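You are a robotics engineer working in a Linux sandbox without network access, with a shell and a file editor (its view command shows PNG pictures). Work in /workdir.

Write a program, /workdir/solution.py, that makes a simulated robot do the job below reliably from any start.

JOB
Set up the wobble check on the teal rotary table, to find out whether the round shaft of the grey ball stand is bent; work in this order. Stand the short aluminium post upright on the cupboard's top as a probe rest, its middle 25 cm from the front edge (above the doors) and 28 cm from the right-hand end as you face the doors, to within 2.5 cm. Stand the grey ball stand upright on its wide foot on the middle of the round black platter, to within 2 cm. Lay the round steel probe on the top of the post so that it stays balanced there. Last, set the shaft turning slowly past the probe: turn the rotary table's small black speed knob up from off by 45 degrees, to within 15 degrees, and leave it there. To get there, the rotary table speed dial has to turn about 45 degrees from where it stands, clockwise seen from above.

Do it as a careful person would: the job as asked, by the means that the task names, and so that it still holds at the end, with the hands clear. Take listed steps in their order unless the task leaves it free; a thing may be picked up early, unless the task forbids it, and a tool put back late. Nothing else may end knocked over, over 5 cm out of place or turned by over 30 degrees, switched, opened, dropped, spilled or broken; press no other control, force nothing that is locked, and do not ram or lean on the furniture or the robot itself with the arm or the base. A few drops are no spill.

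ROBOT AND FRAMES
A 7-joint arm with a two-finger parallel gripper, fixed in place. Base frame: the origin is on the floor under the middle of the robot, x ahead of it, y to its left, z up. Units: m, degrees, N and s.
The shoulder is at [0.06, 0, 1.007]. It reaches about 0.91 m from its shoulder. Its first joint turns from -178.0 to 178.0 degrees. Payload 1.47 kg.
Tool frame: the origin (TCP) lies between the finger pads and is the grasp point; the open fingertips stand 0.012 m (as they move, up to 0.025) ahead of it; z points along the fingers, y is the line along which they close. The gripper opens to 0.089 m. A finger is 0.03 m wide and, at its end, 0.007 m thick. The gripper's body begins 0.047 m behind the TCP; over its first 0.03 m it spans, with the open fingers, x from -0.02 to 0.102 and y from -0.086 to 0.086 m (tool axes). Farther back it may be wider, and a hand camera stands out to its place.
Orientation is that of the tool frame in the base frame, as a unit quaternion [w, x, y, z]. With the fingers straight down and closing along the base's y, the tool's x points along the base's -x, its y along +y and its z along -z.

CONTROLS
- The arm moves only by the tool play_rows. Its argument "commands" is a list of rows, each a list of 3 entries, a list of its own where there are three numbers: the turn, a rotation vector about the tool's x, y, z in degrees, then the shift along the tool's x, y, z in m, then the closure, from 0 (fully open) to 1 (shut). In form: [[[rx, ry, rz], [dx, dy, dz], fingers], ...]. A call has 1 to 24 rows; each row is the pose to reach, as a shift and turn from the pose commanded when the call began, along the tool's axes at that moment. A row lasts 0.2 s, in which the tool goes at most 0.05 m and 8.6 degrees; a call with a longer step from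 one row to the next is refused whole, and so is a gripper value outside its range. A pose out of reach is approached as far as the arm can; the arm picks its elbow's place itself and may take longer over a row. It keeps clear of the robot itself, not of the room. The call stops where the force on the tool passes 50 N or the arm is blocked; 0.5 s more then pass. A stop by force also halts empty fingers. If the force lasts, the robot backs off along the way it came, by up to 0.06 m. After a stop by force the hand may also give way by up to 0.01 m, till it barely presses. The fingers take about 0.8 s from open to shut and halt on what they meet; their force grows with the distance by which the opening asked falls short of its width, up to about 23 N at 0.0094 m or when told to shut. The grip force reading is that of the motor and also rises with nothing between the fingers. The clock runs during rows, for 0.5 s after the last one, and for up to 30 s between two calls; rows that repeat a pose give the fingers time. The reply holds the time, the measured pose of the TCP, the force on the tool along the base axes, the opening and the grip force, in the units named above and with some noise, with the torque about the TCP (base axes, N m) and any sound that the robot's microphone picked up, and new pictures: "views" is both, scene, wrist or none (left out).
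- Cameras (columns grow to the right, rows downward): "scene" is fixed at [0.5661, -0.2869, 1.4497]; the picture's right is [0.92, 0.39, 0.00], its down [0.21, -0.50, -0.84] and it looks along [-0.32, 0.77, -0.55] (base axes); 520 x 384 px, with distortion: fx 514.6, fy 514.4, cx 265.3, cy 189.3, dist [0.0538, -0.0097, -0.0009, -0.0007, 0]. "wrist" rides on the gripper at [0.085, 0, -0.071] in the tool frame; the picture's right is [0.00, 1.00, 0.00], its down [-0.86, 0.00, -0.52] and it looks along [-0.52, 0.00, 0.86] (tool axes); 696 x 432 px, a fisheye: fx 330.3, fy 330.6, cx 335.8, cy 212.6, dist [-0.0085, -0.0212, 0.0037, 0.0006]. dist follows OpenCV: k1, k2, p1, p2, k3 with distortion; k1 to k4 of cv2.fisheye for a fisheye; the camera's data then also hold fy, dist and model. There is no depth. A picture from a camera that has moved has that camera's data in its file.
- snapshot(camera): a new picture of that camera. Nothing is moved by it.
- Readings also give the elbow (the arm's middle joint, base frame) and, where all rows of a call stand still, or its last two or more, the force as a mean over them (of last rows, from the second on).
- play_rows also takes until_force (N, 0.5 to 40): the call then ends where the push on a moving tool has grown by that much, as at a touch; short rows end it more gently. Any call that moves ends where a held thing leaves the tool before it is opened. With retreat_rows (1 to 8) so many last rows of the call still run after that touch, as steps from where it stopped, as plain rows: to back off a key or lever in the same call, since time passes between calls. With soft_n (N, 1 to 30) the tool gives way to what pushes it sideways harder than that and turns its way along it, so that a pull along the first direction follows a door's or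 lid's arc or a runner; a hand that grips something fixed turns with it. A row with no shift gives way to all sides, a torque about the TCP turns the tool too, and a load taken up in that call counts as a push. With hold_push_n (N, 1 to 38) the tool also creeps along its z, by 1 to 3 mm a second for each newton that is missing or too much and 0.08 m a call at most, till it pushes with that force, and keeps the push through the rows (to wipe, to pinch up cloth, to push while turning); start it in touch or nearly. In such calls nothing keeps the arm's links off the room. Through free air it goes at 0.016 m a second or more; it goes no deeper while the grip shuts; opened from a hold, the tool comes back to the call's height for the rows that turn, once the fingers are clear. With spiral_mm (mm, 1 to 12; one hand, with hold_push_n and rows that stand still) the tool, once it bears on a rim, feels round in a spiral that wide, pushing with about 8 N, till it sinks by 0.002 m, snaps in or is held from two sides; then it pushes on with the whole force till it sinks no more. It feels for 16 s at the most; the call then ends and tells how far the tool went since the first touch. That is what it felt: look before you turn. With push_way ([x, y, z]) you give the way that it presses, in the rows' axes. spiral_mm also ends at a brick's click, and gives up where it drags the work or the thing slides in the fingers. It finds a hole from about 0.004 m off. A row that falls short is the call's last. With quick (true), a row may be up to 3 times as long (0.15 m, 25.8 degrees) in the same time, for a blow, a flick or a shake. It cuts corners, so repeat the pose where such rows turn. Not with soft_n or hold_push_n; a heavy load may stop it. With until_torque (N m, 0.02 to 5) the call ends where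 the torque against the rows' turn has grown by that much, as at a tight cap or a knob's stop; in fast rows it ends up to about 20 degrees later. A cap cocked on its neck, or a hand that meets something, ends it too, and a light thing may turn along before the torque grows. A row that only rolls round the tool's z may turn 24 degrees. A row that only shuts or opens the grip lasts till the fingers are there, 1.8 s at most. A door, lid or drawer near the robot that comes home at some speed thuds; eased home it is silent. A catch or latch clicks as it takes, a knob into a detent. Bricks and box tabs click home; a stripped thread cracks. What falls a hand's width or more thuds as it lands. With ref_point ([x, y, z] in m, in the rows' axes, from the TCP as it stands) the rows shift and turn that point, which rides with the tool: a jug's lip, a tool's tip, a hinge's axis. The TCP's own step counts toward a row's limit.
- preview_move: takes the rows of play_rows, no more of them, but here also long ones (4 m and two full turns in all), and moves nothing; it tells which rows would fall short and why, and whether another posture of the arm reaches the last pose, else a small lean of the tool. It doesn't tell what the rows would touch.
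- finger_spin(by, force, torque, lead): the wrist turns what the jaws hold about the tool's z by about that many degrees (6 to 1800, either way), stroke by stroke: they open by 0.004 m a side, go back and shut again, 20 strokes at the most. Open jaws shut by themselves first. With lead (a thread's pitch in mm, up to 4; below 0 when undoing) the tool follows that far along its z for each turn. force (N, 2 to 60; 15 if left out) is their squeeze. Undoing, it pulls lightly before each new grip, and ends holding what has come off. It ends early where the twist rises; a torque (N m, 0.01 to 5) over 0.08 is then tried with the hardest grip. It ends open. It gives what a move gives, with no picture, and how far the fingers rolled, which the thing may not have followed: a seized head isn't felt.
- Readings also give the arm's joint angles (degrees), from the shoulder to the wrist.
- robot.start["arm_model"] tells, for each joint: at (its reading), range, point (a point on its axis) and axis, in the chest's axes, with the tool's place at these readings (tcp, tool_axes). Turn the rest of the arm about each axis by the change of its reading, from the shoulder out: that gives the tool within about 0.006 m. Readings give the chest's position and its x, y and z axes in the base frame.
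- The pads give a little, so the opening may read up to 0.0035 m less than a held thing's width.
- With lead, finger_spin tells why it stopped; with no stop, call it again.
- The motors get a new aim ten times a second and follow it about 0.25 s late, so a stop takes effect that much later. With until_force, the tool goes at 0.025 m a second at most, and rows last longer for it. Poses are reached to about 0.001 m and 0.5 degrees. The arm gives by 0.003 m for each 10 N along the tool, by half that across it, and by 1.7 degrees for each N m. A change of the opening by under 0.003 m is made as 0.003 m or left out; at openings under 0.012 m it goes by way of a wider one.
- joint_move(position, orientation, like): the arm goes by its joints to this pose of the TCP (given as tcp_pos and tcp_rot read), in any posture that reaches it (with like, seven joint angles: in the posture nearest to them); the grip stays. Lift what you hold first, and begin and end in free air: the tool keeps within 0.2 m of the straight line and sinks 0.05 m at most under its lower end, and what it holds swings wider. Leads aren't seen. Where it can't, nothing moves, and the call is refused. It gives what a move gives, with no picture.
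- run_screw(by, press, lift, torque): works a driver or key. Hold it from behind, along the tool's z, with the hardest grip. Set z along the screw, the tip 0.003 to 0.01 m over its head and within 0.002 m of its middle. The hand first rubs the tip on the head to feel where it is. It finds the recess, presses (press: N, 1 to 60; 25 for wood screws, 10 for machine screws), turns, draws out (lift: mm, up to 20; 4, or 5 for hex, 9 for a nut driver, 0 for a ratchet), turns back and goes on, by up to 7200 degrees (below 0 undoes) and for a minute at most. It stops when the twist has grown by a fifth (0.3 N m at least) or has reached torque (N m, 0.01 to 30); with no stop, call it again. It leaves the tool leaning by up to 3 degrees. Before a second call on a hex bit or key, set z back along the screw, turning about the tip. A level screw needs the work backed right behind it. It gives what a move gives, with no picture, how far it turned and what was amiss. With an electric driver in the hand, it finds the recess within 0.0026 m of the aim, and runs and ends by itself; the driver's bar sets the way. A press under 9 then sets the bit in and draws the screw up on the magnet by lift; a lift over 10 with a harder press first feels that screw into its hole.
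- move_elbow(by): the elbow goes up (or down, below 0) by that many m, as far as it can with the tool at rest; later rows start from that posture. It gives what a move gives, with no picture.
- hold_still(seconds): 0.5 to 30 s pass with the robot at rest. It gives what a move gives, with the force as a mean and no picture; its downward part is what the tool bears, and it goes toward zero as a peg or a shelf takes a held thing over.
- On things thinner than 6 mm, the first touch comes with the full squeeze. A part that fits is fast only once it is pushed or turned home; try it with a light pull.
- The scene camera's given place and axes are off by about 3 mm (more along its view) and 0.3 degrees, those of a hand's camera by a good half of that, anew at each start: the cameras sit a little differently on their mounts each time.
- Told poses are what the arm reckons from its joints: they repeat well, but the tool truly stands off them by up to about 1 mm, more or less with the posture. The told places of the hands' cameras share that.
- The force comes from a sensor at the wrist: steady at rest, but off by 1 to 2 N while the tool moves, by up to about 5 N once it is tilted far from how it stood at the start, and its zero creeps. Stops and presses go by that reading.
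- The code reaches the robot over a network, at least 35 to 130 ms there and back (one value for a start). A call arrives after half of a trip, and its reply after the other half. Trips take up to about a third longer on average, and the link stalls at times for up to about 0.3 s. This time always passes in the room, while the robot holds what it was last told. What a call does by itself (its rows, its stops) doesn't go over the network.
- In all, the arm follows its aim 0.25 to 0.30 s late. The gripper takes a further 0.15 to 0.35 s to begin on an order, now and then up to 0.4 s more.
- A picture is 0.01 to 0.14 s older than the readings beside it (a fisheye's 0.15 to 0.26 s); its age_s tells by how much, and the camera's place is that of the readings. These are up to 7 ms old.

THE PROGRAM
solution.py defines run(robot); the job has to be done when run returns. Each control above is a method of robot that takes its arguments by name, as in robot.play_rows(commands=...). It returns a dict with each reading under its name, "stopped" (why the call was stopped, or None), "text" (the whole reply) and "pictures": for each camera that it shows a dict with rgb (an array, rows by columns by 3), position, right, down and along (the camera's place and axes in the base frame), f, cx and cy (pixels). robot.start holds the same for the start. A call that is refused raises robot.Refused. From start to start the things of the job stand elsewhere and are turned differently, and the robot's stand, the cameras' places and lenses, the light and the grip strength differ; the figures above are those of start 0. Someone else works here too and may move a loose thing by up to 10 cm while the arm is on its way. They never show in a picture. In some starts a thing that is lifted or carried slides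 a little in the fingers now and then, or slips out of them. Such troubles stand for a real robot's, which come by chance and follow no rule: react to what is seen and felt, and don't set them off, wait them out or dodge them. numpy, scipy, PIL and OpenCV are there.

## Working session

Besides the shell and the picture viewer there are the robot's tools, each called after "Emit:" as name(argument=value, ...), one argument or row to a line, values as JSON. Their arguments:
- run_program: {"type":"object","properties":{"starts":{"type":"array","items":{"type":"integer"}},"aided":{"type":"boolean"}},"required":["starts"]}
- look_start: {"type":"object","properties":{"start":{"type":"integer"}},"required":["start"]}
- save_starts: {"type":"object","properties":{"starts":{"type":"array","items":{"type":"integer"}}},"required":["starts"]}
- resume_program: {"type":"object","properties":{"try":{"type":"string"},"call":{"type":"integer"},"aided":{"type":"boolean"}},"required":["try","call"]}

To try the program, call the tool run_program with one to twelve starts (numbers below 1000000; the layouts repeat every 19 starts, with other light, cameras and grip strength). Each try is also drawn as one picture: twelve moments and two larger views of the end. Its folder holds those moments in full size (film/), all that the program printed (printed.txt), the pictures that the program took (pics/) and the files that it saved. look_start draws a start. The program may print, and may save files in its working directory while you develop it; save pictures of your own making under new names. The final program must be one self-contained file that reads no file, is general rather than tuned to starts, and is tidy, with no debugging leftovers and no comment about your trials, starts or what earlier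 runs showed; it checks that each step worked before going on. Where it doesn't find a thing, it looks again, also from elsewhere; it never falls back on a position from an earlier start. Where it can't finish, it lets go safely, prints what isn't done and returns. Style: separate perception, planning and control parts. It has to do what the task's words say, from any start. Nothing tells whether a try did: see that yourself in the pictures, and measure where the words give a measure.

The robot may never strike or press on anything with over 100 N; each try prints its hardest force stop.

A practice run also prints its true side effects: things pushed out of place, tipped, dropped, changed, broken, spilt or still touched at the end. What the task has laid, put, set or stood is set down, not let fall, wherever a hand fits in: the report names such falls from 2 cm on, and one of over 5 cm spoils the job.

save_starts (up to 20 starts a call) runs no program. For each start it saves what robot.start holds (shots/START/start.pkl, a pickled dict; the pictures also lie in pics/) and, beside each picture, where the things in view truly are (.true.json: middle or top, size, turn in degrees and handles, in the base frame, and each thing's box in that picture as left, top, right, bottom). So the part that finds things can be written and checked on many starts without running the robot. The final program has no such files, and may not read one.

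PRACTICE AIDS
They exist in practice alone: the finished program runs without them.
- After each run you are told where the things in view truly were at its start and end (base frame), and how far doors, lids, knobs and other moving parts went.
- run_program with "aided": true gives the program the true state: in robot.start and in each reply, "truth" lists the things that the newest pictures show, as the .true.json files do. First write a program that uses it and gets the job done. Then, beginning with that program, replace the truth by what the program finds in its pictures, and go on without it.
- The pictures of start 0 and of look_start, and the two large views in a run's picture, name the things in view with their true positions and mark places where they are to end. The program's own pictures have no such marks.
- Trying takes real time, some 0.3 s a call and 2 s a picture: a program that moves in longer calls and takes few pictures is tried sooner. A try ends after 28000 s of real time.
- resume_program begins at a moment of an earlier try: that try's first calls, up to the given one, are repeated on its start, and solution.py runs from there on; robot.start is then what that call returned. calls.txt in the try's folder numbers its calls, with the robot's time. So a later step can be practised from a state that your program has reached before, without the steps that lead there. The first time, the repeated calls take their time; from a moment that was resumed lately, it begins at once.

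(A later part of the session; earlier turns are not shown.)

Emit:
run_program(
  starts=[2000,2001,2002,2003,2004,2005,2006,2007,2008,2009,2010,2011],
)

```text
start 2000: the program ran to its end; ended at 188 s after 90 calls; force stops 0; side effects: none; picture: runs/032_start2000/film.png
truly, at the start (base frame, m): short aluminium post middle [0.485, 0.247, 0.924], turned 90.0 degrees; side cupboard top top [0.506, 0.72, 0.82], turned -90.0 degrees; grey ball stand middle [0.404, 0.366, 0.851], turned 18.0 degrees; platter top top [0.525, 0.22, 0.884], turned 180.0 degrees; steel probe middle [0.34, 0.381, 0.828], turned 81.0 degrees; short post top top [0.485, 0.247, 0.964], turned 78.0 degrees; rotary table speed dial middle [0.4, 0.22, 0.887], turned to 0.0 degrees (shut 0.0, open 180.0); rotary table platter middle [0.525, 0.22, 0.88], turned to -0.0 degrees (shut 0.0, open 360.0); rotary table middle [0.48, 0.22, 0.847], turned 180.0 degrees
truly, at the end (base frame, m): short aluminium post middle [0.526, 0.352, 0.86], turned 90.0 degrees; side cupboard top top [0.506, 0.72, 0.82], turned -90.0 degrees; grey ball stand middle [0.525, 0.221, 0.915], turned 3.0 degrees; platter top top [0.525, 0.22, 0.884], turned -180.0 degrees; steel probe middle [0.524, 0.353, 0.908], turned 90.0 degrees; short post top top [0.526, 0.352, 0.9], turned 78.0 degrees; rotary table speed dial middle [0.4, 0.22, 0.887], turned to 44.6 degrees (shut 0.0, open 180.0); rotary table platter middle [0.525, 0.22, 0.88], turned to 0.3 degrees (shut 0.0, open 360.0); rotary table middle [0.48, 0.22, 0.847], turned 180.0 degrees; rotary table plug middle [0.738, 0.36, 0.95], turned -90.0 degrees; rotary table cord middle [0.681, 0.304, 0.845]; right charger spring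 contact middle [0.396, 0.512, 0.844], slid to -0.0 (shut 0.0, open 0.003); charger plug middle [0.738, 0.5, 0.95], turned -90.0 degrees; battery charger middle [0.42, 0.54, 0.833], turned 180.0 degrees; charger cord middle [0.624, 0.53, 0.84]; left charger spring contact middle [0.397, 0.568, 0.844], slid to -0.0 (shut 0.0, open 0.003)
truly, parts that move: rotary table speed dial turns from 0 (shut) to 180 (open) degrees: 0 at the start, 0 to 44.6 on the way, 44.6 at the end; rotary table platter turns from 0 (shut) to 360 (open) degrees: -0 at the start, -0 to 0.3 on the way, 0.3 at the end; right charger spring contact slides from 0 (shut) to 3 (open) mm: -0 at the start, -0 to -0 on the way, -0 at the end; left charger spring contact slides from 0 (shut) to 3 (open) mm: -0 at the start, -0 to -0 on the way, -0 at the end
The wobble check is set up.; real 268; 0 slips

start 2001: the program ran to its end; ended at 262 s after 119 calls; force stops 0; side effects: none; picture: runs/032_start2001/film.png
truly, at the start (base frame, m): short aluminium post middle [0.513, 0.244, 0.924], turned -17.0 degrees; side cupboard top top [0.506, 0.72, 0.82], turned -90.0 degrees; grey ball stand middle [0.479, 0.436, 0.851], turned -13.0 degrees; platter top top [0.525, 0.22, 0.884], turned 180.0 degrees; steel probe middle [0.352, 0.413, 0.828], turned -4.0 degrees; short post top top [0.513, 0.244, 0.964], turned -29.0 degrees; rotary table speed dial middle [0.4, 0.22, 0.887], turned to 0.0 degrees (shut 0.0, open 180.0)
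truly, at the end (base frame, m): short aluminium post middle [0.527, 0.349, 0.86], turned -1.0 degrees; side cupboard top top [0.506, 0.72, 0.82], turned -90.0 degrees; grey ball stand middle [0.527, 0.218, 0.915], turned -29.0 degrees; platter top top [0.525, 0.22, 0.884], turned 178.0 degrees; steel probe middle [0.528, 0.349, 0.908], turned -91.0 degrees; short post top top [0.527, 0.349, 0.9], turned -13.0 degrees; rotary table speed dial middle [0.4, 0.22, 0.887], turned to 45.6 degrees (shut 0.0, open 180.0); rotary table platter middle [0.525, 0.22, 0.88], turned to -1.7 degrees (shut 0.0, open 360.0); rotary table middle [0.48, 0.22, 0.847], turned 180.0 degrees; rotary table plug middle [0.738, 0.36, 0.95], turned -90.0 degrees; rotary table cord middle [0.681, 0.304, 0.845]; charger plug middle [0.738, 0.5, 0.95], turned -90.0 degrees; right charger spring contact middle [0.396, 0.512, 0.844], slid to -0.0 (shut 0.0, open 0.003); battery charger middle [0.42, 0.54, 0.833], turned 180.0 degrees; charger cord middle [0.624, 0.53, 0.84]; left charger spring contact middle [0.397, 0.568, 0.844], slid to -0.0 (shut 0.0, open 0.003)
truly, parts that move: rotary table speed dial turns from 0 (shut) to 180 (open) degrees: 0 at the start, 0 to 45.6 on the way, 45.6 at the end; rotary table platter turns from 0 (shut) to 360 (open) degrees: -0 at the start, -1.7 to -0 on the way, -1.7 at the end; right charger spring contact slides from 0 (shut) to 3 (open) mm: -0 at the start, -0 to -0 on the way, -0 at the end; left charger spring contact slides from 0 (shut) to 3 (open) mm: -0 at the start, -0 to -0 on the way, -0 at the end
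probe is not where it was seen.; The wobble check is set up.; real 379; 1 slips

start 2002: the program ran to its end; ended at 217 s after 102 calls; force stops 0; side effects: none; picture: runs/032_start2002/film.png
truly, at the start (base frame, m): short aluminium post middle [0.579, 0.227, 0.924], turned 111.0 degrees; side cupboard top top [0.506, 0.72, 0.82], turned -90.0 degrees; grey ball stand middle [0.494, 0.42, 0.851], turned -73.0 degrees; platter top top [0.525, 0.22, 0.884], turned 180.0 degrees; steel probe middle [0.4, 0.401, 0.828], turned -76.0 degrees; short post top top [0.579, 0.227, 0.964], turned 99.0 degrees; rotary table speed dial middle [0.4, 0.22, 0.887], turned to 0.0 degrees (shut 0.0, open 180.0); right charger spring contact middle [0.396, 0.512, 0.844], slid to -0.0 (shut 0.0, open 0.003); rotary table platter middle [0.525, 0.22, 0.88], turned to -0.0 degrees (shut 0.0, open 360.0); rotary table middle [0.48, 0.22, 0.847], turned 180.0 degrees; battery charger middle [0.42, 0.54, 0.833], turned -180.0 degrees
truly, at the end (base frame, m): short aluminium post middle [0.526, 0.355, 0.86], turned 90.0 degrees; side cupboard top top [0.506, 0.72, 0.82], turned -90.0 degrees; grey ball stand middle [0.524, 0.218, 0.915], turned -91.0 degrees; platter top top [0.525, 0.22, 0.884], turned -179.0 degrees; steel probe middle [0.527, 0.354, 0.908], turned -90.0 degrees; short post top top [0.526, 0.355, 0.9], turned 78.0 degrees; rotary table speed dial middle [0.4, 0.22, 0.887], turned to 44.1 degrees (shut 0.0, open 180.0); rotary table platter middle [0.525, 0.22, 0.88], turned to 0.8 degrees (shut 0.0, open 360.0); rotary table middle [0.48, 0.22, 0.847], turned 180.0 degrees; rotary table plug middle [0.738, 0.36, 0.95], turned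 -90.0 degrees; rotary table cord middle [0.681, 0.304, 0.845]; charger plug middle [0.738, 0.5, 0.95], turned -90.0 degrees; right charger spring contact middle [0.396, 0.512, 0.844], slid to -0.0 (shut 0.0, open 0.003); battery charger middle [0.42, 0.54, 0.833], turned -180.0 degrees; charger cord middle [0.623, 0.53, 0.84]; left charger spring contact middle [0.396, 0.568, 0.844], slid to -0.0 (shut 0.0, open 0.003)
truly, parts that move: rotary table speed dial turns from 0 (shut) to 180 (open) degrees: 0 at the start, 0 to 44.2 on the way, 44.1 at the end; right charger spring contact slides from 0 (shut) to 3 (open) mm: -0 at the start, -0 to -0 on the way, -0 at the end; rotary table platter turns from 0 (shut) to 360 (open) degrees: -0 at the start, -0 to 0.8 on the way, 0.8 at the end; left charger spring contact slides from 0 (shut) to 3 (open) mm: -0 at the start, -0 to -0 on the way, -0 at the end; right side cupboard door turns from 0 (shut) to 108 (open) degrees: 0 at the start, 0 to 0 on the way, 0 at the end
ball stand is not where it was see; The wobble check is set up.; real 291; 0 slips

start 2003: the program ran to its end; ended at 464 s after 216 calls; force stops 0; side effects: short post tipped; picture: runs/032_start2003/film.png
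truly, at the start (base frame, m): short aluminium post middle [0.497, 0.219, 0.924], turned -72.0 degrees; side cupboard top top [0.506, 0.72, 0.82], turned -90.0 degrees; grey ball stand middle [0.457, 0.398, 0.851], turned -79.0 degrees; platter top top [0.525, 0.22, 0.884], turned 180.0 degrees; steel probe middle [0.392, 0.39, 0.828], turned 101.0 degrees; short post top top [0.497, 0.219, 0.964], turned -84.0 degrees; rotary table speed dial middle [0.4, 0.22, 0.887], turned to 0.0 degrees (shut 0.0, open 180.0); rotary table platter middle [0.525, 0.22, 0.88], turned to 0.0 degrees (shut 0.0, open 360.0); rotary table middle [0.48, 0.22, 0.847], turned 180.0 degrees
truly, at the end (base frame, m): short aluminium post middle [0.524, 0.35, 0.86], turned 120.0 degrees; side cupboard top top [0.506, 0.72, 0.82], turned -90.0 degrees; grey ball stand middle [0.523, 0.218, 0.915], turned -94.0 degrees; platter top top [0.525, 0.22, 0.884], turned 177.0 degrees; steel probe middle [0.524, 0.349, 0.908], turned 89.0 degrees; rotary table speed dial middle [0.4, 0.22, 0.887], turned to 45.1 degrees (shut 0.0, open 180.0); rotary table platter middle [0.525, 0.22, 0.88], turned to -3.5 degrees (shut 0.0, open 360.0); rotary table middle [0.48, 0.22, 0.847], turned 180.0 degrees; rotary table plug middle [0.738, 0.36, 0.95], turned -90.0 degrees; rotary table cord middle [0.681, 0.304, 0.845]; charger plug middle [0.738, 0.5, 0.95], turned -90.0 degrees; battery charger middle [0.42, 0.54, 0.833], turned 180.0 degrees; charger cord middle [0.624, 0.53, 0.84]; left charger spring contact middle [0.397, 0.568, 0.844], slid to -0.0 (shut 0.0, open 0.003)
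truly, parts that move: rotary table speed dial turns from 0 (shut) to 180 (open) degrees: 0 at the start, 0 to 45.1 on the way, 45.1 at the end; rotary table platter turns from 0 (shut) to 360 (open) degrees: 0 at the start, -3.5 to 0.2 on the way, -3.5 at the end; left charger spring contact slides from 0 (shut) to 3 (open) mm: -0 at the start, -0 to -0 on the way, -0 at the end; right charger spring contact slides from 0 (shut) to 3 (open) mm: -0 at the start, -0 to -0 on the way, -0 at the end
The wobble check is set up.; real 653; 4 slips

start 2004: the program ran to its end; ended at 780 s after 287 calls; force stops 0; side effects: probe on the floor; picture: runs/032_start2004/film.png
truly, at the start (base frame, m): short aluminium post middle [0.522, 0.154, 0.924], turned -53.0 degrees; side cupboard top top [0.506, 0.67, 0.82], turned -90.0 degrees; grey ball stand middle [0.446, 0.327, 0.851], turned 107.0 degrees; platter top top [0.525, 0.17, 0.884], turned 180.0 degrees; steel probe middle [0.371, 0.333, 0.828], turned 110.0 degrees; short post top top [0.522, 0.154, 0.964], turned -65.0 degrees; rotary table speed dial middle [0.4, 0.17, 0.887], turned to 0.0 degrees (shut 0.0, open 180.0)
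truly, at the end (base frame, m): short aluminium post middle [0.527, 0.305, 0.86], turned 0.0 degrees; side cupboard top top [0.506, 0.67, 0.82], turned -90.0 degrees; grey ball stand middle [0.526, 0.172, 0.915], turned 99.0 degrees; platter top top [0.525, 0.17, 0.884], turned -180.0 degrees; short post top top [0.527, 0.305, 0.9], turned -12.0 degrees; rotary table speed dial middle [0.4, 0.17, 0.887], turned to 0.0 degrees (shut 0.0, open 180.0); rotary table platter middle [0.525, 0.17, 0.88], turned to 0.4 degrees (shut 0.0, open 360.0); right charger spring contact middle [0.396, 0.462, 0.844], slid to -0.0 (shut 0.0, open 0.003); rotary table middle [0.48, 0.17, 0.847], turned 180.0 degrees; battery charger middle [0.42, 0.49, 0.833], turned 180.0 degrees; left charger spring contact middle [0.396, 0.518, 0.844], slid to -0.0 (shut 0.0, open 0.003); rotary table plug middle [0.738, 0.31, 0.95], turned -90.0 degrees; charger cord middle [0.624, 0.48, 0.84]; rotary table cord middle [0.681, 0.254, 0.845]; charger plug middle [0.738, 0.45, 0.95], turned -90.0 degrees; white rechargeable battery middle [0.37, 0.622, 0.831], turned 180.0 degrees
truly, parts that move: rotary table speed dial turns from 0 (shut) to 180 (open) degrees: 0 at the start, 0 to 0 on the way, 0 at the end; rotary table platter turns from 0 (shut) to 360 (open) degrees: 0 at the start, -0.2 to 0.4 on the way, 0.4 at the end; right charger spring contact slides from 0 (shut) to 3 (open) mm: -0 at the start, -0 to -0 on the way, -0 at the end; left charger spring contact slides from 0 (shut) to 3 (open) mm: -0 at the start, -0 to -0 on the way, -0 at the end; right side cupboard door turns from 0 (shut) to 108 (open) degrees: 0 at the start, 0 to 0 on the way, 0 at the end
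ball stand is not where it was see; probe is not to be seen.; probe is not to be seen.; probe is not where it was seen.; probe is not where it was seen.; probe is not to be seen.; probe is not to be seen.; probe is not where it was seen.; HARNESS STOP; real 1504; 0 slips

start 2005: the program ran to its end; ended at 204 s after 100 calls; force stops 0; side effects: none; picture: runs/032_start2005/film.png
truly, at the start (base frame, m): short aluminium post middle [0.519, 0.277, 0.924], turned 84.0 degrees; side cupboard top top [0.506, 0.72, 0.82], turned -90.0 degrees; grey ball stand middle [0.462, 0.382, 0.851], turned -148.0 degrees; platter top top [0.525, 0.22, 0.884], turned 180.0 degrees; steel probe middle [0.384, 0.402, 0.828], turned -86.0 degrees; short post top top [0.519, 0.277, 0.964], turned 72.0 degrees; rotary table speed dial middle [0.4, 0.22, 0.887], turned to 0.0 degrees (shut 0.0, open 180.0); rotary table platter middle [0.525, 0.22, 0.88], turned to -0.0 degrees (shut 0.0, open 360.0); rotary table middle [0.48, 0.22, 0.847], turned 180.0 degrees; rotary table plug middle [0.738, 0.36, 0.95], turned -90.0 degrees; rotary table cord middle [0.681, 0.304, 0.845]
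truly, at the end (base frame, m): short aluminium post middle [0.526, 0.342, 0.86], turned 90.0 degrees; side cupboard top top [0.506, 0.72, 0.82], turned -90.0 degrees; grey ball stand middle [0.524, 0.22, 0.915], turned -178.0 degrees; platter top top [0.525, 0.22, 0.884], turned 175.0 degrees; steel probe middle [0.526, 0.344, 0.908], turned -90.0 degrees; short post top top [0.526, 0.342, 0.9], turned 78.0 degrees; rotary table speed dial middle [0.4, 0.22, 0.887], turned to 44.7 degrees (shut 0.0, open 180.0); rotary table platter middle [0.525, 0.22, 0.88], turned to -5.3 degrees (shut 0.0, open 360.0); rotary table middle [0.48, 0.22, 0.847], turned 180.0 degrees; rotary table plug middle [0.738, 0.36, 0.95], turned -90.0 degrees; rotary table cord middle [0.681, 0.304, 0.845]; charger plug middle [0.738, 0.5, 0.95], turned -90.0 degrees; right charger spring contact middle [0.396, 0.512, 0.844], slid to -0.0 (shut 0.0, open 0.003); battery charger middle [0.42, 0.54, 0.833], turned 180.0 degrees; charger cord middle [0.624, 0.53, 0.84]; left charger spring contact middle [0.397, 0.568, 0.844], slid to -0.0 (shut 0.0, open 0.003)
truly, parts that move: rotary table speed dial turns from 0 (shut) to 180 (open) degrees: 0 at the start, 0 to 44.7 on the way, 44.7 at the end; rotary table platter turns from 0 (shut) to 360 (open) degrees: -0 at the start, -5.8 to 0.1 on the way, -5.3 at the end; right charger spring contact slides from 0 (shut) to 3 (open) mm: -0 at the start, -0 to -0 on the way, -0 at the end; left charger spring contact slides from 0 (shut) to 3 (open) mm: -0 at the start, -0 to -0 on the way, -0 at the end; right side cupboard door turns from 0 (shut) to 108 (open) degrees: 0 at the start, 0 to 0 on the way, 0 at the end
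ball stand is not where it was see; The wobble check is set up.; real 288; 0 slips

start 2006: the program ran to its end; ended at 188 s after 90 calls; force stops 0; side effects: none; picture: runs/032_start2006/film.png
truly, at the start (base frame, m): short aluminium post middle [0.5, 0.263, 0.924], turned 147.0 degrees; side cupboard top top [0.506, 0.72, 0.82], turned -90.0 degrees; grey ball stand middle [0.439, 0.352, 0.851], turned 84.0 degrees; platter top top [0.525, 0.22, 0.884], turned 180.0 degrees; steel probe middle [0.315, 0.389, 0.828], turned 145.0 degrees; short post top top [0.5, 0.263, 0.964], turned 135.0 degrees; rotary table speed dial middle [0.4, 0.22, 0.887], turned to 0.0 degrees (shut 0.0, open 180.0); battery charger middle [0.42, 0.54, 0.833], turned 180.0 degrees; rotary table middle [0.48, 0.22, 0.847], turned 180.0 degrees; rotary table platter middle [0.525, 0.22, 0.88], turned to -0.0 degrees (shut 0.0, open 360.0); white rechargeable battery middle [0.37, 0.672, 0.831], turned 180.0 degrees
truly, at the end (base frame, m): short aluminium post middle [0.526, 0.349, 0.86], turned 180.0 degrees; side cupboard top top [0.506, 0.72, 0.82], turned -90.0 degrees; grey ball stand middle [0.525, 0.218, 0.915], turned 70.0 degrees; platter top top [0.525, 0.22, 0.884], turned 180.0 degrees; steel probe middle [0.525, 0.346, 0.908], turned 90.0 degrees; short post top top [0.526, 0.349, 0.9], turned 168.0 degrees; rotary table speed dial middle [0.4, 0.22, 0.887], turned to 44.6 degrees (shut 0.0, open 180.0); rotary table platter middle [0.525, 0.22, 0.88], turned to -0.2 degrees (shut 0.0, open 360.0); rotary table middle [0.48, 0.22, 0.847], turned 180.0 degrees; rotary table plug middle [0.738, 0.36, 0.95], turned -90.0 degrees;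 rotary table cord middle [0.681, 0.304, 0.845]; charger plug middle [0.738, 0.5, 0.95], turned -90.0 degrees; right charger spring contact middle [0.396, 0.512, 0.844], slid to -0.0 (shut 0.0, open 0.003); battery charger middle [0.42, 0.54, 0.833], turned 180.0 degrees; charger cord middle [0.624, 0.53, 0.84]; left charger spring contact middle [0.397, 0.568, 0.844], slid to -0.0 (shut 0.0, open 0.003)
truly, parts that move: rotary table speed dial turns from 0 (shut) to 180 (open) degrees: 0 at the start, 0 to 44.6 on the way, 44.6 at the end; rotary table platter turns from 0 (shut) to 360 (open) degrees: -0 at the start, -0.4 to -0 on the way, -0.2 at the end; right charger spring contact slides from 0 (shut) to 3 (open) mm: -0 at the start, -0 to -0 on the way, -0 at the end; left charger spring contact slides from 0 (shut) to 3 (open) mm: -0 at the start, -0 to -0 on the way, -0 at the end; right side cupboard door turns from 0 (shut) to 108 (open) degrees: 0 at the start, 0 to 0 on the way, 0 at the end
The wobble check is set up.; real 256; 0 slips

start 2007: the program ran to its end; ended at 213 s after 102 calls; force stops 0; side effects: none; picture: runs/032_start2007/film.png
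truly, at the start (base frame, m): short aluminium post middle [0.522, 0.246, 0.924], turned 132.0 degrees; side cupboard top top [0.506, 0.72, 0.82], turned -90.0 degrees; grey ball stand middle [0.482, 0.429, 0.851], turned -77.0 degrees; platter top top [0.525, 0.22, 0.884], turned 180.0 degrees; steel probe middle [0.368, 0.394, 0.828], turned 13.0 degrees; short post top top [0.522, 0.246, 0.964], turned 120.0 degrees; rotary table speed dial middle [0.4, 0.22, 0.887], turned to 0.0 degrees (shut 0.0, open 180.0); rotary table platter middle [0.525, 0.22, 0.88], turned to -0.0 degrees (shut 0.0, open 360.0); rotary table middle [0.48, 0.22, 0.847], turned 180.0 degrees; battery charger middle [0.42, 0.54, 0.833], turned -180.0 degrees
truly, at the end (base frame, m): short aluminium post middle [0.526, 0.349, 0.86], turned 180.0 degrees; side cupboard top top [0.506, 0.72, 0.82], turned -90.0 degrees; grey ball stand middle [0.522, 0.222, 0.915], turned -96.0 degrees; platter top top [0.525, 0.22, 0.884], turned 180.0 degrees; steel probe middle [0.526, 0.346, 0.908], turned 90.0 degrees; short post top top [0.526, 0.349, 0.9], turned 168.0 degrees; rotary table speed dial middle [0.4, 0.22, 0.887], turned to 45.2 degrees (shut 0.0, open 180.0); rotary table platter middle [0.525, 0.22, 0.88], turned to -0.2 degrees (shut 0.0, open 360.0); rotary table middle [0.48, 0.22, 0.847], turned -180.0 degrees; rotary table plug middle [0.738, 0.36, 0.95], turned -90.0 degrees; rotary table cord middle [0.681, 0.304, 0.845]; charger plug middle [0.738, 0.5, 0.95], turned -90.0 degrees; right charger spring contact middle [0.396, 0.512, 0.844], slid to -0.0 (shut 0.0, open 0.003); battery charger middle [0.42, 0.54, 0.833], turned -180.0 degrees; charger cord middle [0.623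, 0.53, 0.84]
truly, parts that move: rotary table speed dial turns from 0 (shut) to 180 (open) degrees: 0 at the start, 0 to 45.2 on the way, 45.2 at the end; rotary table platter turns from 0 (shut) to 360 (open) degrees: -0 at the start, -0.2 to -0 on the way, -0.2 at the end; left charger spring contact slides from 0 (shut) to 3 (open) mm: -0 at the start, -0 to -0 on the way, -0 at the end; right charger spring contact slides from 0 (shut) to 3 (open) mm: -0 at the start, -0 to -0 on the way, -0 at the end
ball stand is not where it was see; The wobble check is set up.; real 287; 0 slips

start 2008: the program ran to its end; ended at 228 s after 109 calls; force stops 0; side effects: none; picture: runs/032_start2008/film.png
truly, at the start (base frame, m): short aluminium post middle [0.489, 0.221, 0.924], turned -20.0 degrees; side cupboard top top [0.506, 0.72, 0.82], turned -90.0 degrees; grey ball stand middle [0.432, 0.392, 0.851], turned -56.0 degrees; platter top top [0.525, 0.22, 0.884], turned 180.0 degrees; steel probe middle [0.35, 0.4, 0.828], turned -90.0 degrees; short post top top [0.489, 0.221, 0.964], turned -32.0 degrees; rotary table speed dial middle [0.4, 0.22, 0.887], turned to 0.0 degrees (shut 0.0, open 180.0)
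truly, at the end (base frame, m): short aluminium post middle [0.525, 0.35, 0.86], turned 0.0 degrees; side cupboard top top [0.506, 0.72, 0.82], turned -90.0 degrees; grey ball stand middle [0.526, 0.219, 0.915], turned -71.0 degrees; platter top top [0.525, 0.22, 0.884], turned -180.0 degrees; steel probe middle [0.526, 0.347, 0.908], turned -90.0 degrees; short post top top [0.525, 0.35, 0.9], turned -12.0 degrees; rotary table speed dial middle [0.4, 0.22, 0.887], turned to 45.3 degrees (shut 0.0, open 180.0); rotary table platter middle [0.525, 0.22, 0.88], turned to 0.4 degrees (shut 0.0, open 360.0); rotary table middle [0.48, 0.22, 0.847], turned 180.0 degrees; rotary table plug middle [0.738, 0.36, 0.95], turned -90.0 degrees; rotary table cord middle [0.681, 0.304, 0.845]; charger plug middle [0.738, 0.5, 0.95], turned -90.0 degrees; right charger spring contact middle [0.396, 0.512, 0.844], slid to -0.0 (shut 0.0, open 0.003); battery charger middle [0.42, 0.54, 0.833], turned 180.0 degrees; charger cord middle [0.624, 0.53, 0.84]; left charger spring contact middle [0.397, 0.568, 0.844], slid to -0.0 (shut 0.0, open 0.003)
truly, parts that move: rotary table speed dial turns from 0 (shut) to 180 (open) degrees: 0 at the start, 0 to 45.3 on the way, 45.3 at the end; rotary table platter turns from 0 (shut) to 360 (open) degrees: -0 at the start, -0 to 0.4 on the way, 0.4 at the end; left charger spring contact slides from 0 (shut) to 3 (open) mm: -0 at the start, -0 to -0 on the way, -0 at the end; right charger spring contact slides from 0 (shut) to 3 (open) mm: -0 at the start, -0 to -0 on the way, -0 at the end; right side cupboard door turns from 0 (shut) to 108 (open) degrees: 0 at the start, 0 to 0 on the way, 0 at the end
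The wobble check is set up.; real 320; 1 slips

start 2009: the program ran to its end; ended at 192 s after 91 calls; force stops 0; side effects: none; picture: runs/032_start2009/film.png
truly, at the start (base frame, m): short aluminium post middle [0.525, 0.22, 0.924], turned 180.0 degrees; side cupboard top top [0.506, 0.72, 0.82], turned -90.0 degrees; grey ball stand middle [0.482, 0.426, 0.851], turned 162.0 degrees; platter top top [0.525, 0.22, 0.884], turned 180.0 degrees; steel probe middle [0.395, 0.409, 0.828], turned 42.0 degrees; short post top top [0.525, 0.22, 0.964], turned 168.0 degrees; rotary table speed dial middle [0.4, 0.22, 0.887], turned to 0.0 degrees (shut 0.0, open 180.0); rotary table platter middle [0.525, 0.22, 0.88], turned to -0.0 degrees (shut 0.0, open 360.0); rotary table middle [0.48, 0.22, 0.847], turned 180.0 degrees; rotary table plug middle [0.738, 0.36, 0.95], turned -90.0 degrees
truly, at the end (base frame, m): short aluminium post middle [0.526, 0.352, 0.86], turned 180.0 degrees; side cupboard top top [0.506, 0.72, 0.82], turned -90.0 degrees; grey ball stand middle [0.525, 0.219, 0.915], turned 146.0 degrees; platter top top [0.525, 0.22, 0.884], turned -179.0 degrees; steel probe middle [0.526, 0.35, 0.908], turned 90.0 degrees; short post top top [0.526, 0.352, 0.9], turned 168.0 degrees; rotary table speed dial middle [0.4, 0.22, 0.887], turned to 45.5 degrees (shut 0.0, open 180.0); rotary table platter middle [0.525, 0.22, 0.88], turned to 0.6 degrees (shut 0.0, open 360.0); rotary table middle [0.48, 0.22, 0.847], turned 180.0 degrees; rotary table plug middle [0.738, 0.36, 0.95], turned -90.0 degrees; rotary table cord middle [0.681, 0.304, 0.845]; right charger spring contact middle [0.396, 0.512, 0.844], slid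 to -0.0 (shut 0.0, open 0.003); charger plug middle [0.738, 0.5, 0.95], turned -90.0 degrees; battery charger middle [0.42, 0.54, 0.833], turned 180.0 degrees; charger cord middle [0.624, 0.53, 0.84]; left charger spring contact middle [0.397, 0.568, 0.844], slid to -0.0 (shut 0.0, open 0.003)
truly, parts that move: rotary table speed dial turns from 0 (shut) to 180 (open) degrees: 0 at the start, 0 to 45.5 on the way, 45.5 at the end; rotary table platter turns from 0 (shut) to 360 (open) degrees: -0 at the start, -0 to 0.7 on the way, 0.6 at the end; right charger spring contact slides from 0 (shut) to 3 (open) mm: -0 at the start, -0 to -0 on the way, -0 at the end; left charger spring contact slides from 0 (shut) to 3 (open) mm: -0 at the start, -0 to -0 on the way, -0 at the end; right side cupboard door turns from 0 (shut) to 108 (open) degrees: 0 at the start, 0 to 0 on the way, 0 at the end
The wobble check is set up.; real 258; 0 slips

start 2010: the program ran to its end; ended at 185 s after 91 calls; force stops 0; side effects: none; picture: runs/032_start2010/film.png
truly, at the start (base frame, m): short aluminium post middle [0.525, 0.253, 0.924], turned 156.0 degrees; side cupboard top top [0.506, 0.72, 0.82], turned -90.0 degrees; grey ball stand middle [0.454, 0.356, 0.851], turned -157.0 degrees; platter top top [0.525, 0.22, 0.884], turned 180.0 degrees; steel probe middle [0.35, 0.4, 0.828], turned -90.0 degrees; short post top top [0.525, 0.253, 0.964], turned 144.0 degrees; rotary table speed dial middle [0.4, 0.22, 0.887], turned to 0.0 degrees (shut 0.0, open 180.0); rotary table platter middle [0.525, 0.22, 0.88], turned to -0.0 degrees (shut 0.0, open 360.0); rotary table middle [0.48, 0.22, 0.847], turned 180.0 degrees
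truly, at the end (base frame, m): short aluminium post middle [0.524, 0.35, 0.86], turned 180.0 degrees; side cupboard top top [0.506, 0.72, 0.82], turned -90.0 degrees; grey ball stand middle [0.524, 0.22, 0.915], turned -172.0 degrees; platter top top [0.525, 0.22, 0.884], turned 180.0 degrees; steel probe middle [0.524, 0.35, 0.908], turned -90.0 degrees; short post top top [0.524, 0.35, 0.9], turned 168.0 degrees; rotary table speed dial middle [0.4, 0.22, 0.887], turned to 44.9 degrees (shut 0.0, open 180.0); rotary table platter middle [0.525, 0.22, 0.88], turned to -0.0 degrees (shut 0.0, open 360.0); rotary table middle [0.48, 0.22, 0.847], turned 180.0 degrees; rotary table plug middle [0.738, 0.36, 0.95], turned -90.0 degrees; rotary table cord middle [0.681, 0.304, 0.845]; right charger spring contact middle [0.396, 0.512, 0.844], slid to -0.0 (shut 0.0, open 0.003); charger plug middle [0.738, 0.5, 0.95], turned -90.0 degrees; battery charger middle [0.42, 0.54, 0.833], turned 180.0 degrees; charger cord middle [0.624, 0.53, 0.84]; left charger spring contact middle [0.397, 0.568, 0.844], slid to -0.0 (shut 0.0, open 0.003)
truly, parts that move: rotary table speed dial turns from 0 (shut) to 180 (open) degrees: 0 at the start, 0 to 44.9 on the way, 44.9 at the end; rotary table platter turns from 0 (shut) to 360 (open) degrees: -0 at the start, -0.4 to -0 on the way, -0 at the end; left charger spring contact slides from 0 (shut) to 3 (open) mm: -0 at the start, -0 to -0 on the way, -0 at the end; right charger spring contact slides from 0 (shut) to 3 (open) mm: -0 at the start, -0 to -0 on the way, -0 at the end; right side cupboard door turns from 0 (shut) to 108 (open) degrees: 0 at the start, 0 to 0 on the way, 0 at the end
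The wobble check is set up.; real 261; 0 slips

start 2011: the program ran to its end; ended at 207 s after 103 calls; force stops 0; side effects: none; picture: runs/032_start2011/film.png
truly, at the start (base frame, m): short aluminium post middle [0.575, 0.282, 0.924], turned 73.0 degrees; side cupboard top top [0.202, 0.584, 0.82], turned -45.0 degrees; grey ball stand middle [0.396, 0.365, 0.851], turned 121.0 degrees; platter top top [0.569, 0.244, 0.884], turned -135.0 degrees; steel probe middle [0.344, 0.271, 0.828], turned -131.0 degrees; short post top top [0.575, 0.282, 0.964], turned 61.0 degrees; rotary table speed dial middle [0.481, 0.156, 0.887], turned to 0.0 degrees (shut 0.0, open 180.0); battery charger middle [0.269, 0.396, 0.833], turned -135.0 degrees; white rechargeable battery middle [0.14, 0.454, 0.831], turned -135.0 degrees; white rechargeable battery middle [0.112, 0.482, 0.831], turned -135.0 degrees
truly, at the end (base frame, m): short aluminium post middle [0.475, 0.337, 0.86], turned 45.0 degrees; side cupboard top top [0.202, 0.584, 0.82], turned -45.0 degrees; grey ball stand middle [0.568, 0.245, 0.915], turned 91.0 degrees; steel probe middle [0.474, 0.336, 0.908], turned -45.0 degrees; short post top top [0.475, 0.337, 0.9], turned 33.0 degrees; rotary table speed dial middle [0.481, 0.156, 0.887], turned to 45.1 degrees (shut 0.0, open 180.0); rotary table platter middle [0.569, 0.244, 0.88], turned to -0.0 degrees (shut 0.0, open 360.0); rotary table middle [0.537, 0.212, 0.847], turned -135.0 degrees; rotary table plug middle [0.621, 0.494, 0.95], turned -45.0 degrees; rotary table cord middle [0.619, 0.414, 0.845]; charger plug middle [0.522, 0.593, 0.95], turned -45.0 degrees; right charger spring contact middle [0.272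, 0.359, 0.844], slid to -0.0 (shut 0.0, open 0.003); battery charger middle [0.269, 0.396, 0.833], turned -135.0 degrees; charger cord middle [0.419, 0.533, 0.84]; left charger spring contact middle [0.232, 0.399, 0.844], slid to -0.0 (shut 0.0, open 0.003)
truly, parts that move: rotary table speed dial turns from 0 (shut) to 180 (open) degrees: 0 at the start, 0 to 45.1 on the way, 45.1 at the end; rotary table platter turns from 0 (shut) to 360 (open) degrees: -0 at the start, -0.5 to -0 on the way, -0 at the end; left charger spring contact slides from 0 (shut) to 3 (open) mm: -0 at the start, -0 to -0 on the way, -0 at the end; right charger spring contact slides from 0 (shut) to 3 (open) mm: -0 at the start, -0 to -0 on the way, -0 at the end
ball stand is not where it was see; The wobble check is set up.; real 291; 0 slips
```

```bash
cd /workdir; grep -v "preview\|fly<\|      table\|corner" runs/032_start2004/log.txt | cut -c1-190 | sed -n 5,75p
```

```text
      search post 55s [0.523,0.154,0.919] ax[0.0,0.0,1.0] 0.79 | [0.316,0.594,0.835] ax[0.94,0.35,0.0] 0.40 | [0.332,0.599,0.835] ax[0.96,0.29,0.0] 0.38
      found post [0.523,0.154,0.919] ax[0.0,0.0,1.0]
      search ball stand 7s [0.447,0.326,0.846] ax[0.0,0.0,1.0] 0.94 | [0.447,0.326,0.846] ax[0.0,0.0,1.0] 0.94 | [0.447,0.326,0.846] ax[0.0,0.0,1.0] 0.94
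      found ball stand [0.447,0.326,0.846] ax[0.0,0.0,1.0]
      search probe 19s [0.373,0.333,0.823] ax[-0.37,0.93,0.0] 0.82 | [0.373,0.333,0.823] ax[-0.37,0.93,0.0] 0.81 | [0.372,0.332,0.823] ax[-0.33,0.95,0.0] 0.77
      found probe [0.373,0.333,0.823] ax[-0.37,0.93,0.0]
10 move<take<bring<work t42.3 p[0.5228,0.1539,1.0389] a[37.0,0.0,-0.0] F[0.0,0.0,0.2] w0.07 q[30,1,-12,104,0,75,-19]   
11 SNAP 4 view<look<take<bring<work 
      refit post [0.52,0.152,0.919] ax[0.0,0.0,1.0] 0.79
12 move<take<bring<work t44.0 p[0.5203,0.152,0.9883] a[37.0,-0.0,0.0] F[0.0,0.2,0.2] w0.07 q[30,2,-12,111,1,67,-19]   
13 SNAP 5 view<look<take<bring<work 
      refit post [0.519,0.151,0.919] ax[0.0,0.0,1.0] 0.71
14 feel_down<take<bring<work t47.9 p[0.5194,0.1518,0.9292] a[37.0,-0.0,0.0] F[-0.2,-0.2,0.3] w0.07 q[29,5,-11,117,1,58,-20]   
15 set_opening<close_on<take<bring t50.1 p[0.5194,0.1518,0.9291] a[37.0,-0.0,0.0] F[0.0,0.0,0.4] w0.04 q[29,5,-11,118,1,58,-20]   
16 rise_to<carry<put<bring t51.4 p[0.5193,0.1521,0.9702] a[37.0,-0.0,0.0] F[0.0,0.2,-1.0] w0.04 q[29,3,-11,113,1,64,-19]   
17 move<carry<put<bring t54.0 p[0.5272,0.3013,0.9712] a[90.0,-0.0,-0.0] F[-0.1,0.0,-1.1] w0.04 q[34,16,-1,95,0,68,-57]   
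18 feel_down<carry<put<bring t58.1 p[0.5268,0.301,0.9038] a[90.0,0.0,-0.0] F[-0.1,0.2,-1.0] w0.04 q[33,19,0,103,0,58,-57]   
19 feel_down<carry<put<bring t63.5 p[0.5265,0.3002,0.8695] a[90.0,0.0,0.0] F[0.0,0.0,-0.9] w0.04 q[32,22,0,105,0,53,-57]   
20 feel_down<carry<put<bring t65.1 p[0.527,0.3015,0.8653] a[90.0,-0.0,0.0] F[-0.2,-0.1,0.4] w0.04 q[33,22,0,105,0,53,-57] STOP stopped in row 4: the force on the tool changed by as much a  
21 feel_down<carry<put<bring t66.5 p[0.5271,0.3015,0.8653] a[90.0,-0.0,0.0] F[-0.2,-0.2,0.6] w0.04 q[33,23,0,105,0,53,-57] STOP stopped in row 4: the force on the tool changed by as much a  
22 set_opening<release<carry<put t68.0 p[0.5268,0.3013,0.8652] a[90.0,-0.0,0.0] F[-0.3,0.0,0.0] w0.0455 q[33,22,0,105,0,53,-57]   
23 set_opening<release<carry<put t69.3 p[0.5268,0.3013,0.8652] a[90.0,-0.0,0.0] F[-0.2,-0.2,0.1] w0.0536 q[33,22,0,105,0,53,-57]   
24 rise_to<carry<put<bring t71.0 p[0.5266,0.301,0.9352] a[90.0,-0.0,0.0] F[-0.2,0.0,-0.1] w0.0536 q[32,18,1,99,0,63,-57]   
25 rise_to<views_from<survey<work t72.6 p[0.5258,0.3015,1.0774] a[90.0,-0.0,0.0] F[-0.5,-0.2,0.4] w0.0536 q[32,16,2,78,-1,86,-57]   
26 set_opening<views_from<survey<work t74.0 p[0.5258,0.3014,1.0769] a[90.0,-0.0,0.0] F[-0.1,0.0,0.1] w0.0884 q[32,16,2,78,-1,86,-57]   
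28 SNAP 6 view<views_from<survey<work<_w 
30 SNAP 7 view<views_from<survey<work<_w 
      refit post [0.527,0.304,0.855] ax[0.0,0.0,1.0] 0.76
      refit ball stand [0.446,0.326,0.846] ax[0.0,0.0,1.0] 0.94
      refit probe [0.372,0.334,0.823] ax[-0.38,0.93,0.0] 0.81
32 move<take<bring<work t87.5 p[0.4457,0.3257,0.9727] a[130.0,0.0,-0.0] F[0.3,-0.1,0.3] w0.0544 q[47,6,-7,108,1,65,-91]   
33 SNAP 8 view<look<take<bring<work 
      refit ball stand [0.448,0.326,0.846] ax[0.0,0.0,1.0] 0.93
34 move<take<bring<work t89.5 p[0.4477,0.3252,0.909] a[130.0,-0.0,0.0] F[-0.1,0.3,0.2] w0.0544 q[46,10,-7,114,1,56,-91]   
35 SNAP 9 view<look<take<bring<work 
      refit ball stand [0.447,0.326,0.846] ax[0.0,0.0,1.0] 0.93
36 feel_down<take<bring<work t92.9 p[0.4478,0.3263,0.8627] a[130.0,0.0,0.0] F[-0.1,0.0,0.1] w0.0544 q[46,14,-6,117,2,49,-92]   
37 set_opening<close_on<take<bring t94.9 p[0.4477,0.3263,0.8627] a[130.0,0.0,0.0] F[-0.2,-0.1,0.2] w0.0256 q[46,14,-6,117,2,49,-92]   
38 rise_to<carry<put<bring t97.1 p[0.4475,0.326,0.9785] a[130.0,0.0,0.0] F[-0.1,0.1,-0.3] w0.0256 q[45,7,-5,107,1,67,-91]   
39 move<carry<put<bring t100.2 p[0.5245,0.1691,0.9788] a[99.0,-0.0,-0.0] F[-0.2,-0.2,-0.3] w0.0256 q[34,4,-14,110,1,65,-80]   
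40 feel_down<carry<put<bring t101.7 p[0.5259,0.1704,0.9665] a[100.0,0.0,0.0] F[-0.1,0.0,-0.3] w0.0256 q[34,5,-14,111,2,64,-81]   
41 feel_down<carry<put<bring t107.1 p[0.5255,0.1707,0.9309] a[100.0,0.0,-0.0] F[0.0,0.1,-0.4] w0.0256 q[33,7,-14,115,2,58,-82]   
42 feel_down<carry<put<bring t108.8 p[0.5257,0.17,0.9266] a[100.0,0.0,-0.0] F[0.1,-0.1,0.3] w0.0256 q[33,7,-14,115,2,58,-82] STOP stopped in row 5: the force on the tool changed by as much a
43 feel_down<carry<put<bring t110.2 p[0.5257,0.1701,0.9265] a[100.0,0.0,-0.0] F[0.0,-0.1,0.5] w0.0256 q[33,7,-14,115,2,58,-82] STOP stopped in row 4: the force on the tool changed by as much
44 set_opening<release<carry<put t111.4 p[0.5257,0.17,0.9263] a[100.0,0.0,-0.0] F[0.0,-0.1,-0.4] w0.0311 q[33,7,-14,115,2,58,-82]   
45 set_opening<release<carry<put t112.7 p[0.5257,0.1701,0.9262] a[100.0,0.0,-0.0] F[-0.2,0.0,-0.3] w0.0392 q[33,7,-14,115,2,58,-82]   
46 rise_to<carry<put<bring t114.5 p[0.5259,0.17,0.9968] a[100.0,-0.0,0.0] F[-0.1,0.0,-0.5] w0.0392 q[33,4,-13,107,1,69,-81]   
47 rise_to<views_from<survey<work t115.7 p[0.5257,0.1699,1.0768] a[100.0,-0.0,0.0] F[-0.2,-0.4,-0.5] w0.0392 q[32,4,-12,95,1,82,-80]   
48 set_opening<views_from<survey<work t117.3 p[0.5257,0.1699,1.0763] a[100.0,-0.0,0.0] F[-0.2,-0.2,-0.4] w0.0887 q[32,4,-12,95,1,82,-80]   
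50 SNAP 10 view<views_from<survey<work<_w 
52 SNAP 11 view<views_from<survey<work<_w 
      refit post [0.528,0.304,0.855] ax[0.0,0.0,1.0] 0.77
      refit ball stand [0.582,0.113,0.91] ax[0.0,0.0,1.0] 0.09
      refit probe [0.372,0.334,0.823] ax[-0.38,0.93,0.0] 0.00
      search ball stand 6s [0.643,0.431,0.834] ax[-0.7,-0.67,-0.23] 0.44 | [0.617,0.296,0.834] ax[-0.47,0.85,-0.23] 0.41 | [0.674,0.442,0.834] ax[0.97,-0.08,-0.23] 0.29
      found ball stand None
      search probe 8s [0.278,0.299,0.823] ax[-0.37,0.93,0.0] 0.47 | [0.397,0.474,0.823] ax[0.04,1.0,0.0] 0.46 | [0.473,0.473,0.823] ax[0.02,1.0,0.0] 0.41
      found probe None
54 SNAP 12 view<views_from<survey<work<_w 
56 SNAP 13 view<views_from<survey<work<_w 
      search ball stand 3s [0.617,0.293,0.834] ax[-0.43,0.87,-0.23] 0.81 | [0.618,0.294,0.834] ax[-0.31,0.92,-0.23] 0.77 | [0.622,0.287,0.834] ax[0.62,-0.75,-0.23] 0.58
      found ball stand [0.617,0.293,0.834] ax[-0.43,0.87,-0.23]
      search probe 5s [0.663,0.22,0.823] ax[0.02,1.0,0.0] 0.45 | [0.397,0.094,0.878] ax[1.0,-0.03,0.0] 0.40 | [0.362,0.202,0.878] ax[-0.03,1.0,0.0] 0.39
      found probe None
57 rise_to<views_from<survey<work t155.4 p[0.4364,0.3223,1.0764] a[60.0,40.0,0.0] F[-0.1,0.3,0.3] w0.0887 q[5,-23,28,133,46,38,-55]   
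59 SNAP 14 view<views_from<survey<work<_w 
61 SNAP 15 view<views_from<survey<work<_w 
      search probe 5s [0.478,0.496,0.823] ax[0.03,1.0,0.0] 0.53 | [0.466,0.51,0.823] ax[-0.01,1.0,0.0] 0.50 | [0.395,0.522,0.823] ax[-0.07,1.0,0.0] 0.48
      found probe None
63 move<take<bring<work t181.7 p[0.5286,0.303,0.9751] a[90.0,-0.0,-0.0] F[0.1,-0.1,0.1] w0.0697 q[65,20,-38,94,13,70,-66]   
64 SNAP 16 view<look<take<bring<work 
```

```bash
cd /workdir; grep  "Trouble\|survey.*P\[\|found\|close_on\|release<carry" runs/032_start2003/log.txt | cut -c1-170 | head -70
```

```text
      found post [0.496,0.218,0.925] ax[0.0,0.0,1.0]
      found ball stand [0.456,0.398,0.852] ax[0.0,0.0,1.0]
      found probe [0.39,0.392,0.829] ax[-0.19,0.98,0.0]
15 set_opening<close_on<take<bring t49.1 p[0.4968,0.2185,0.9348] a[107.0,0.0,0.0] F[0.1,-0.2,0.2] w0.04 q[40,6,-14,116,2,59,-81]   
Trouble: the post slipped out of the fingers.
      found post [0.511,0.354,0.841] ax[-0.01,1.0,0.0]
35 set_opening<close_on<take<bring t95.9 p[0.5113,0.3447,0.8481] a[91.0,-10.0,-0.0] F[-0.2,0.7,-0.3] w0.04 q[49,31,-11,95,-3,61,-50]   
42 set_opening<release<carry<put t114.1 p[0.6127,0.3648,0.8483] a[150.0,-10.0,0.0] F[-0.4,0.4,-0.4] w0.0464 q[38,42,-3,78,-9,57,-109]   
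43 set_opening<release<carry<put t115.1 p[0.6127,0.3648,0.8483] a[150.0,-10.0,0.0] F[-0.4,0.5,-0.3] w0.0543 q[38,42,-3,78,-9,57,-109]   
60 set_opening<close_on<take<bring t150.4 p[0.5827,0.3806,0.8513] a[-31.0,45.0,0.0] F[-1.3,2.1,-2.5] w0.04 q[44,38,6,91,-60,58,116]   
Trouble: the post slipped out of the fingers.
      found post [0.525,0.361,0.841] ax[0.3,0.95,0.0]
78 set_opening<close_on<take<bring t193.9 p[0.5289,0.3727,0.8577] a[73.0,-5.0,-0.0] F[0.0,0.7,0.1] w0.04 q[48,35,-11,87,4,63,-36]   
84 set_opening<release<carry<put t208.2 p[0.5947,0.3754,0.8576] a[150.0,-5.0,0.0] F[-0.1,0.2,-0.1] w0.0455 q[37,40,-1,78,-5,60,-111]   
85 set_opening<release<carry<put t209.5 p[0.5947,0.3754,0.8576] a[150.0,-5.0,0.0] F[-0.2,-0.1,-0.2] w0.0537 q[37,40,-1,78,-5,60,-111]   
102 set_opening<close_on<take<bring t244.5 p[0.5825,0.3825,0.8517] a[-30.0,45.0,0.0] F[-1.1,2.1,-2.6] w0.04 q[44,38,5,92,-60,58,115]   
110 set_opening<release<carry<put t263.3 p[0.5183,0.3602,0.8855] a[120.0,-45.0,-0.0] F[-1.1,2.9,-3.0] w0.0455 q[35,43,28,79,-56,93,-46]   
111 set_opening<release<carry<put t264.5 p[0.5183,0.3602,0.8855] a[120.0,-45.0,-0.0] F[-0.7,3.0,-3.0] w0.0537 q[35,43,28,79,-56,93,-46]   
125 set_opening<close_on<take<bring t290.1 p[0.456,0.3987,0.8682] a[120.0,-0.0,-0.0] F[0.2,-0.3,0.6] w0.0255 q[52,24,-8,103,4,54,-78]   
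132 set_opening<release<carry<put t307.5 p[0.523,0.2195,0.9321] a[105.0,-0.0,0.0] F[-0.1,-0.1,-0.4] w0.0312 q[43,11,-19,110,4,60,-82]   
133 set_opening<release<carry<put t308.7 p[0.523,0.2196,0.9321] a[105.0,-0.0,0.0] F[0.2,0.1,-0.3] w0.0392 q[43,11,-19,110,4,60,-82]   
149 set_opening<close_on<take<bring t336.8 p[0.3897,0.3916,0.8468] a[101.0,0.0,-0.0] F[0.2,0.2,0.1] w0.0156 q[52,17,-3,117,1,46,-52]   
Trouble: the probe slipped out of the fingers.
      found probe [0.341,0.384,0.829] ax[-0.21,0.98,0.0]
167 set_opening<close_on<take<bring t373.8 p[0.3412,0.3848,0.8469] a[101.0,0.0,-0.0] F[-0.2,-0.2,0.1] w0.0161 q[51,11,3,125,-1,44,-46]   
Trouble: the probe slipped out of the fingers.
      found probe [0.466,0.361,0.829] ax[-0.24,0.97,0.0]
186 set_opening<close_on<take<bring t415.8 p[0.4576,0.3913,0.8468] a[104.0,-0.0,0.0] F[-0.2,-0.2,0.2] w0.0161 q[51,25,-7,105,4,51,-62]   
191 set_opening<release<carry<put t425.2 p[0.5229,0.3812,0.9269] a[90.0,-0.0,-0.0] F[0.0,0.2,0.4] w0.022 q[46,27,-9,87,4,66,-53]   
192 set_opening<release<carry<put t426.4 p[0.5229,0.3813,0.9269] a[90.0,-0.0,-0.0] F[-0.2,0.2,0.2] w0.0299 q[46,27,-9,87,4,66,-53]   
205 set_opening<close_on<turn_knob<work t448.7 p[0.4004,0.2198,0.9083] a[30.0,0.0,-0.0] F[-0.2,0.4,0.2] w0.0275 q[29,-8,3,136,0,52,2]   
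```

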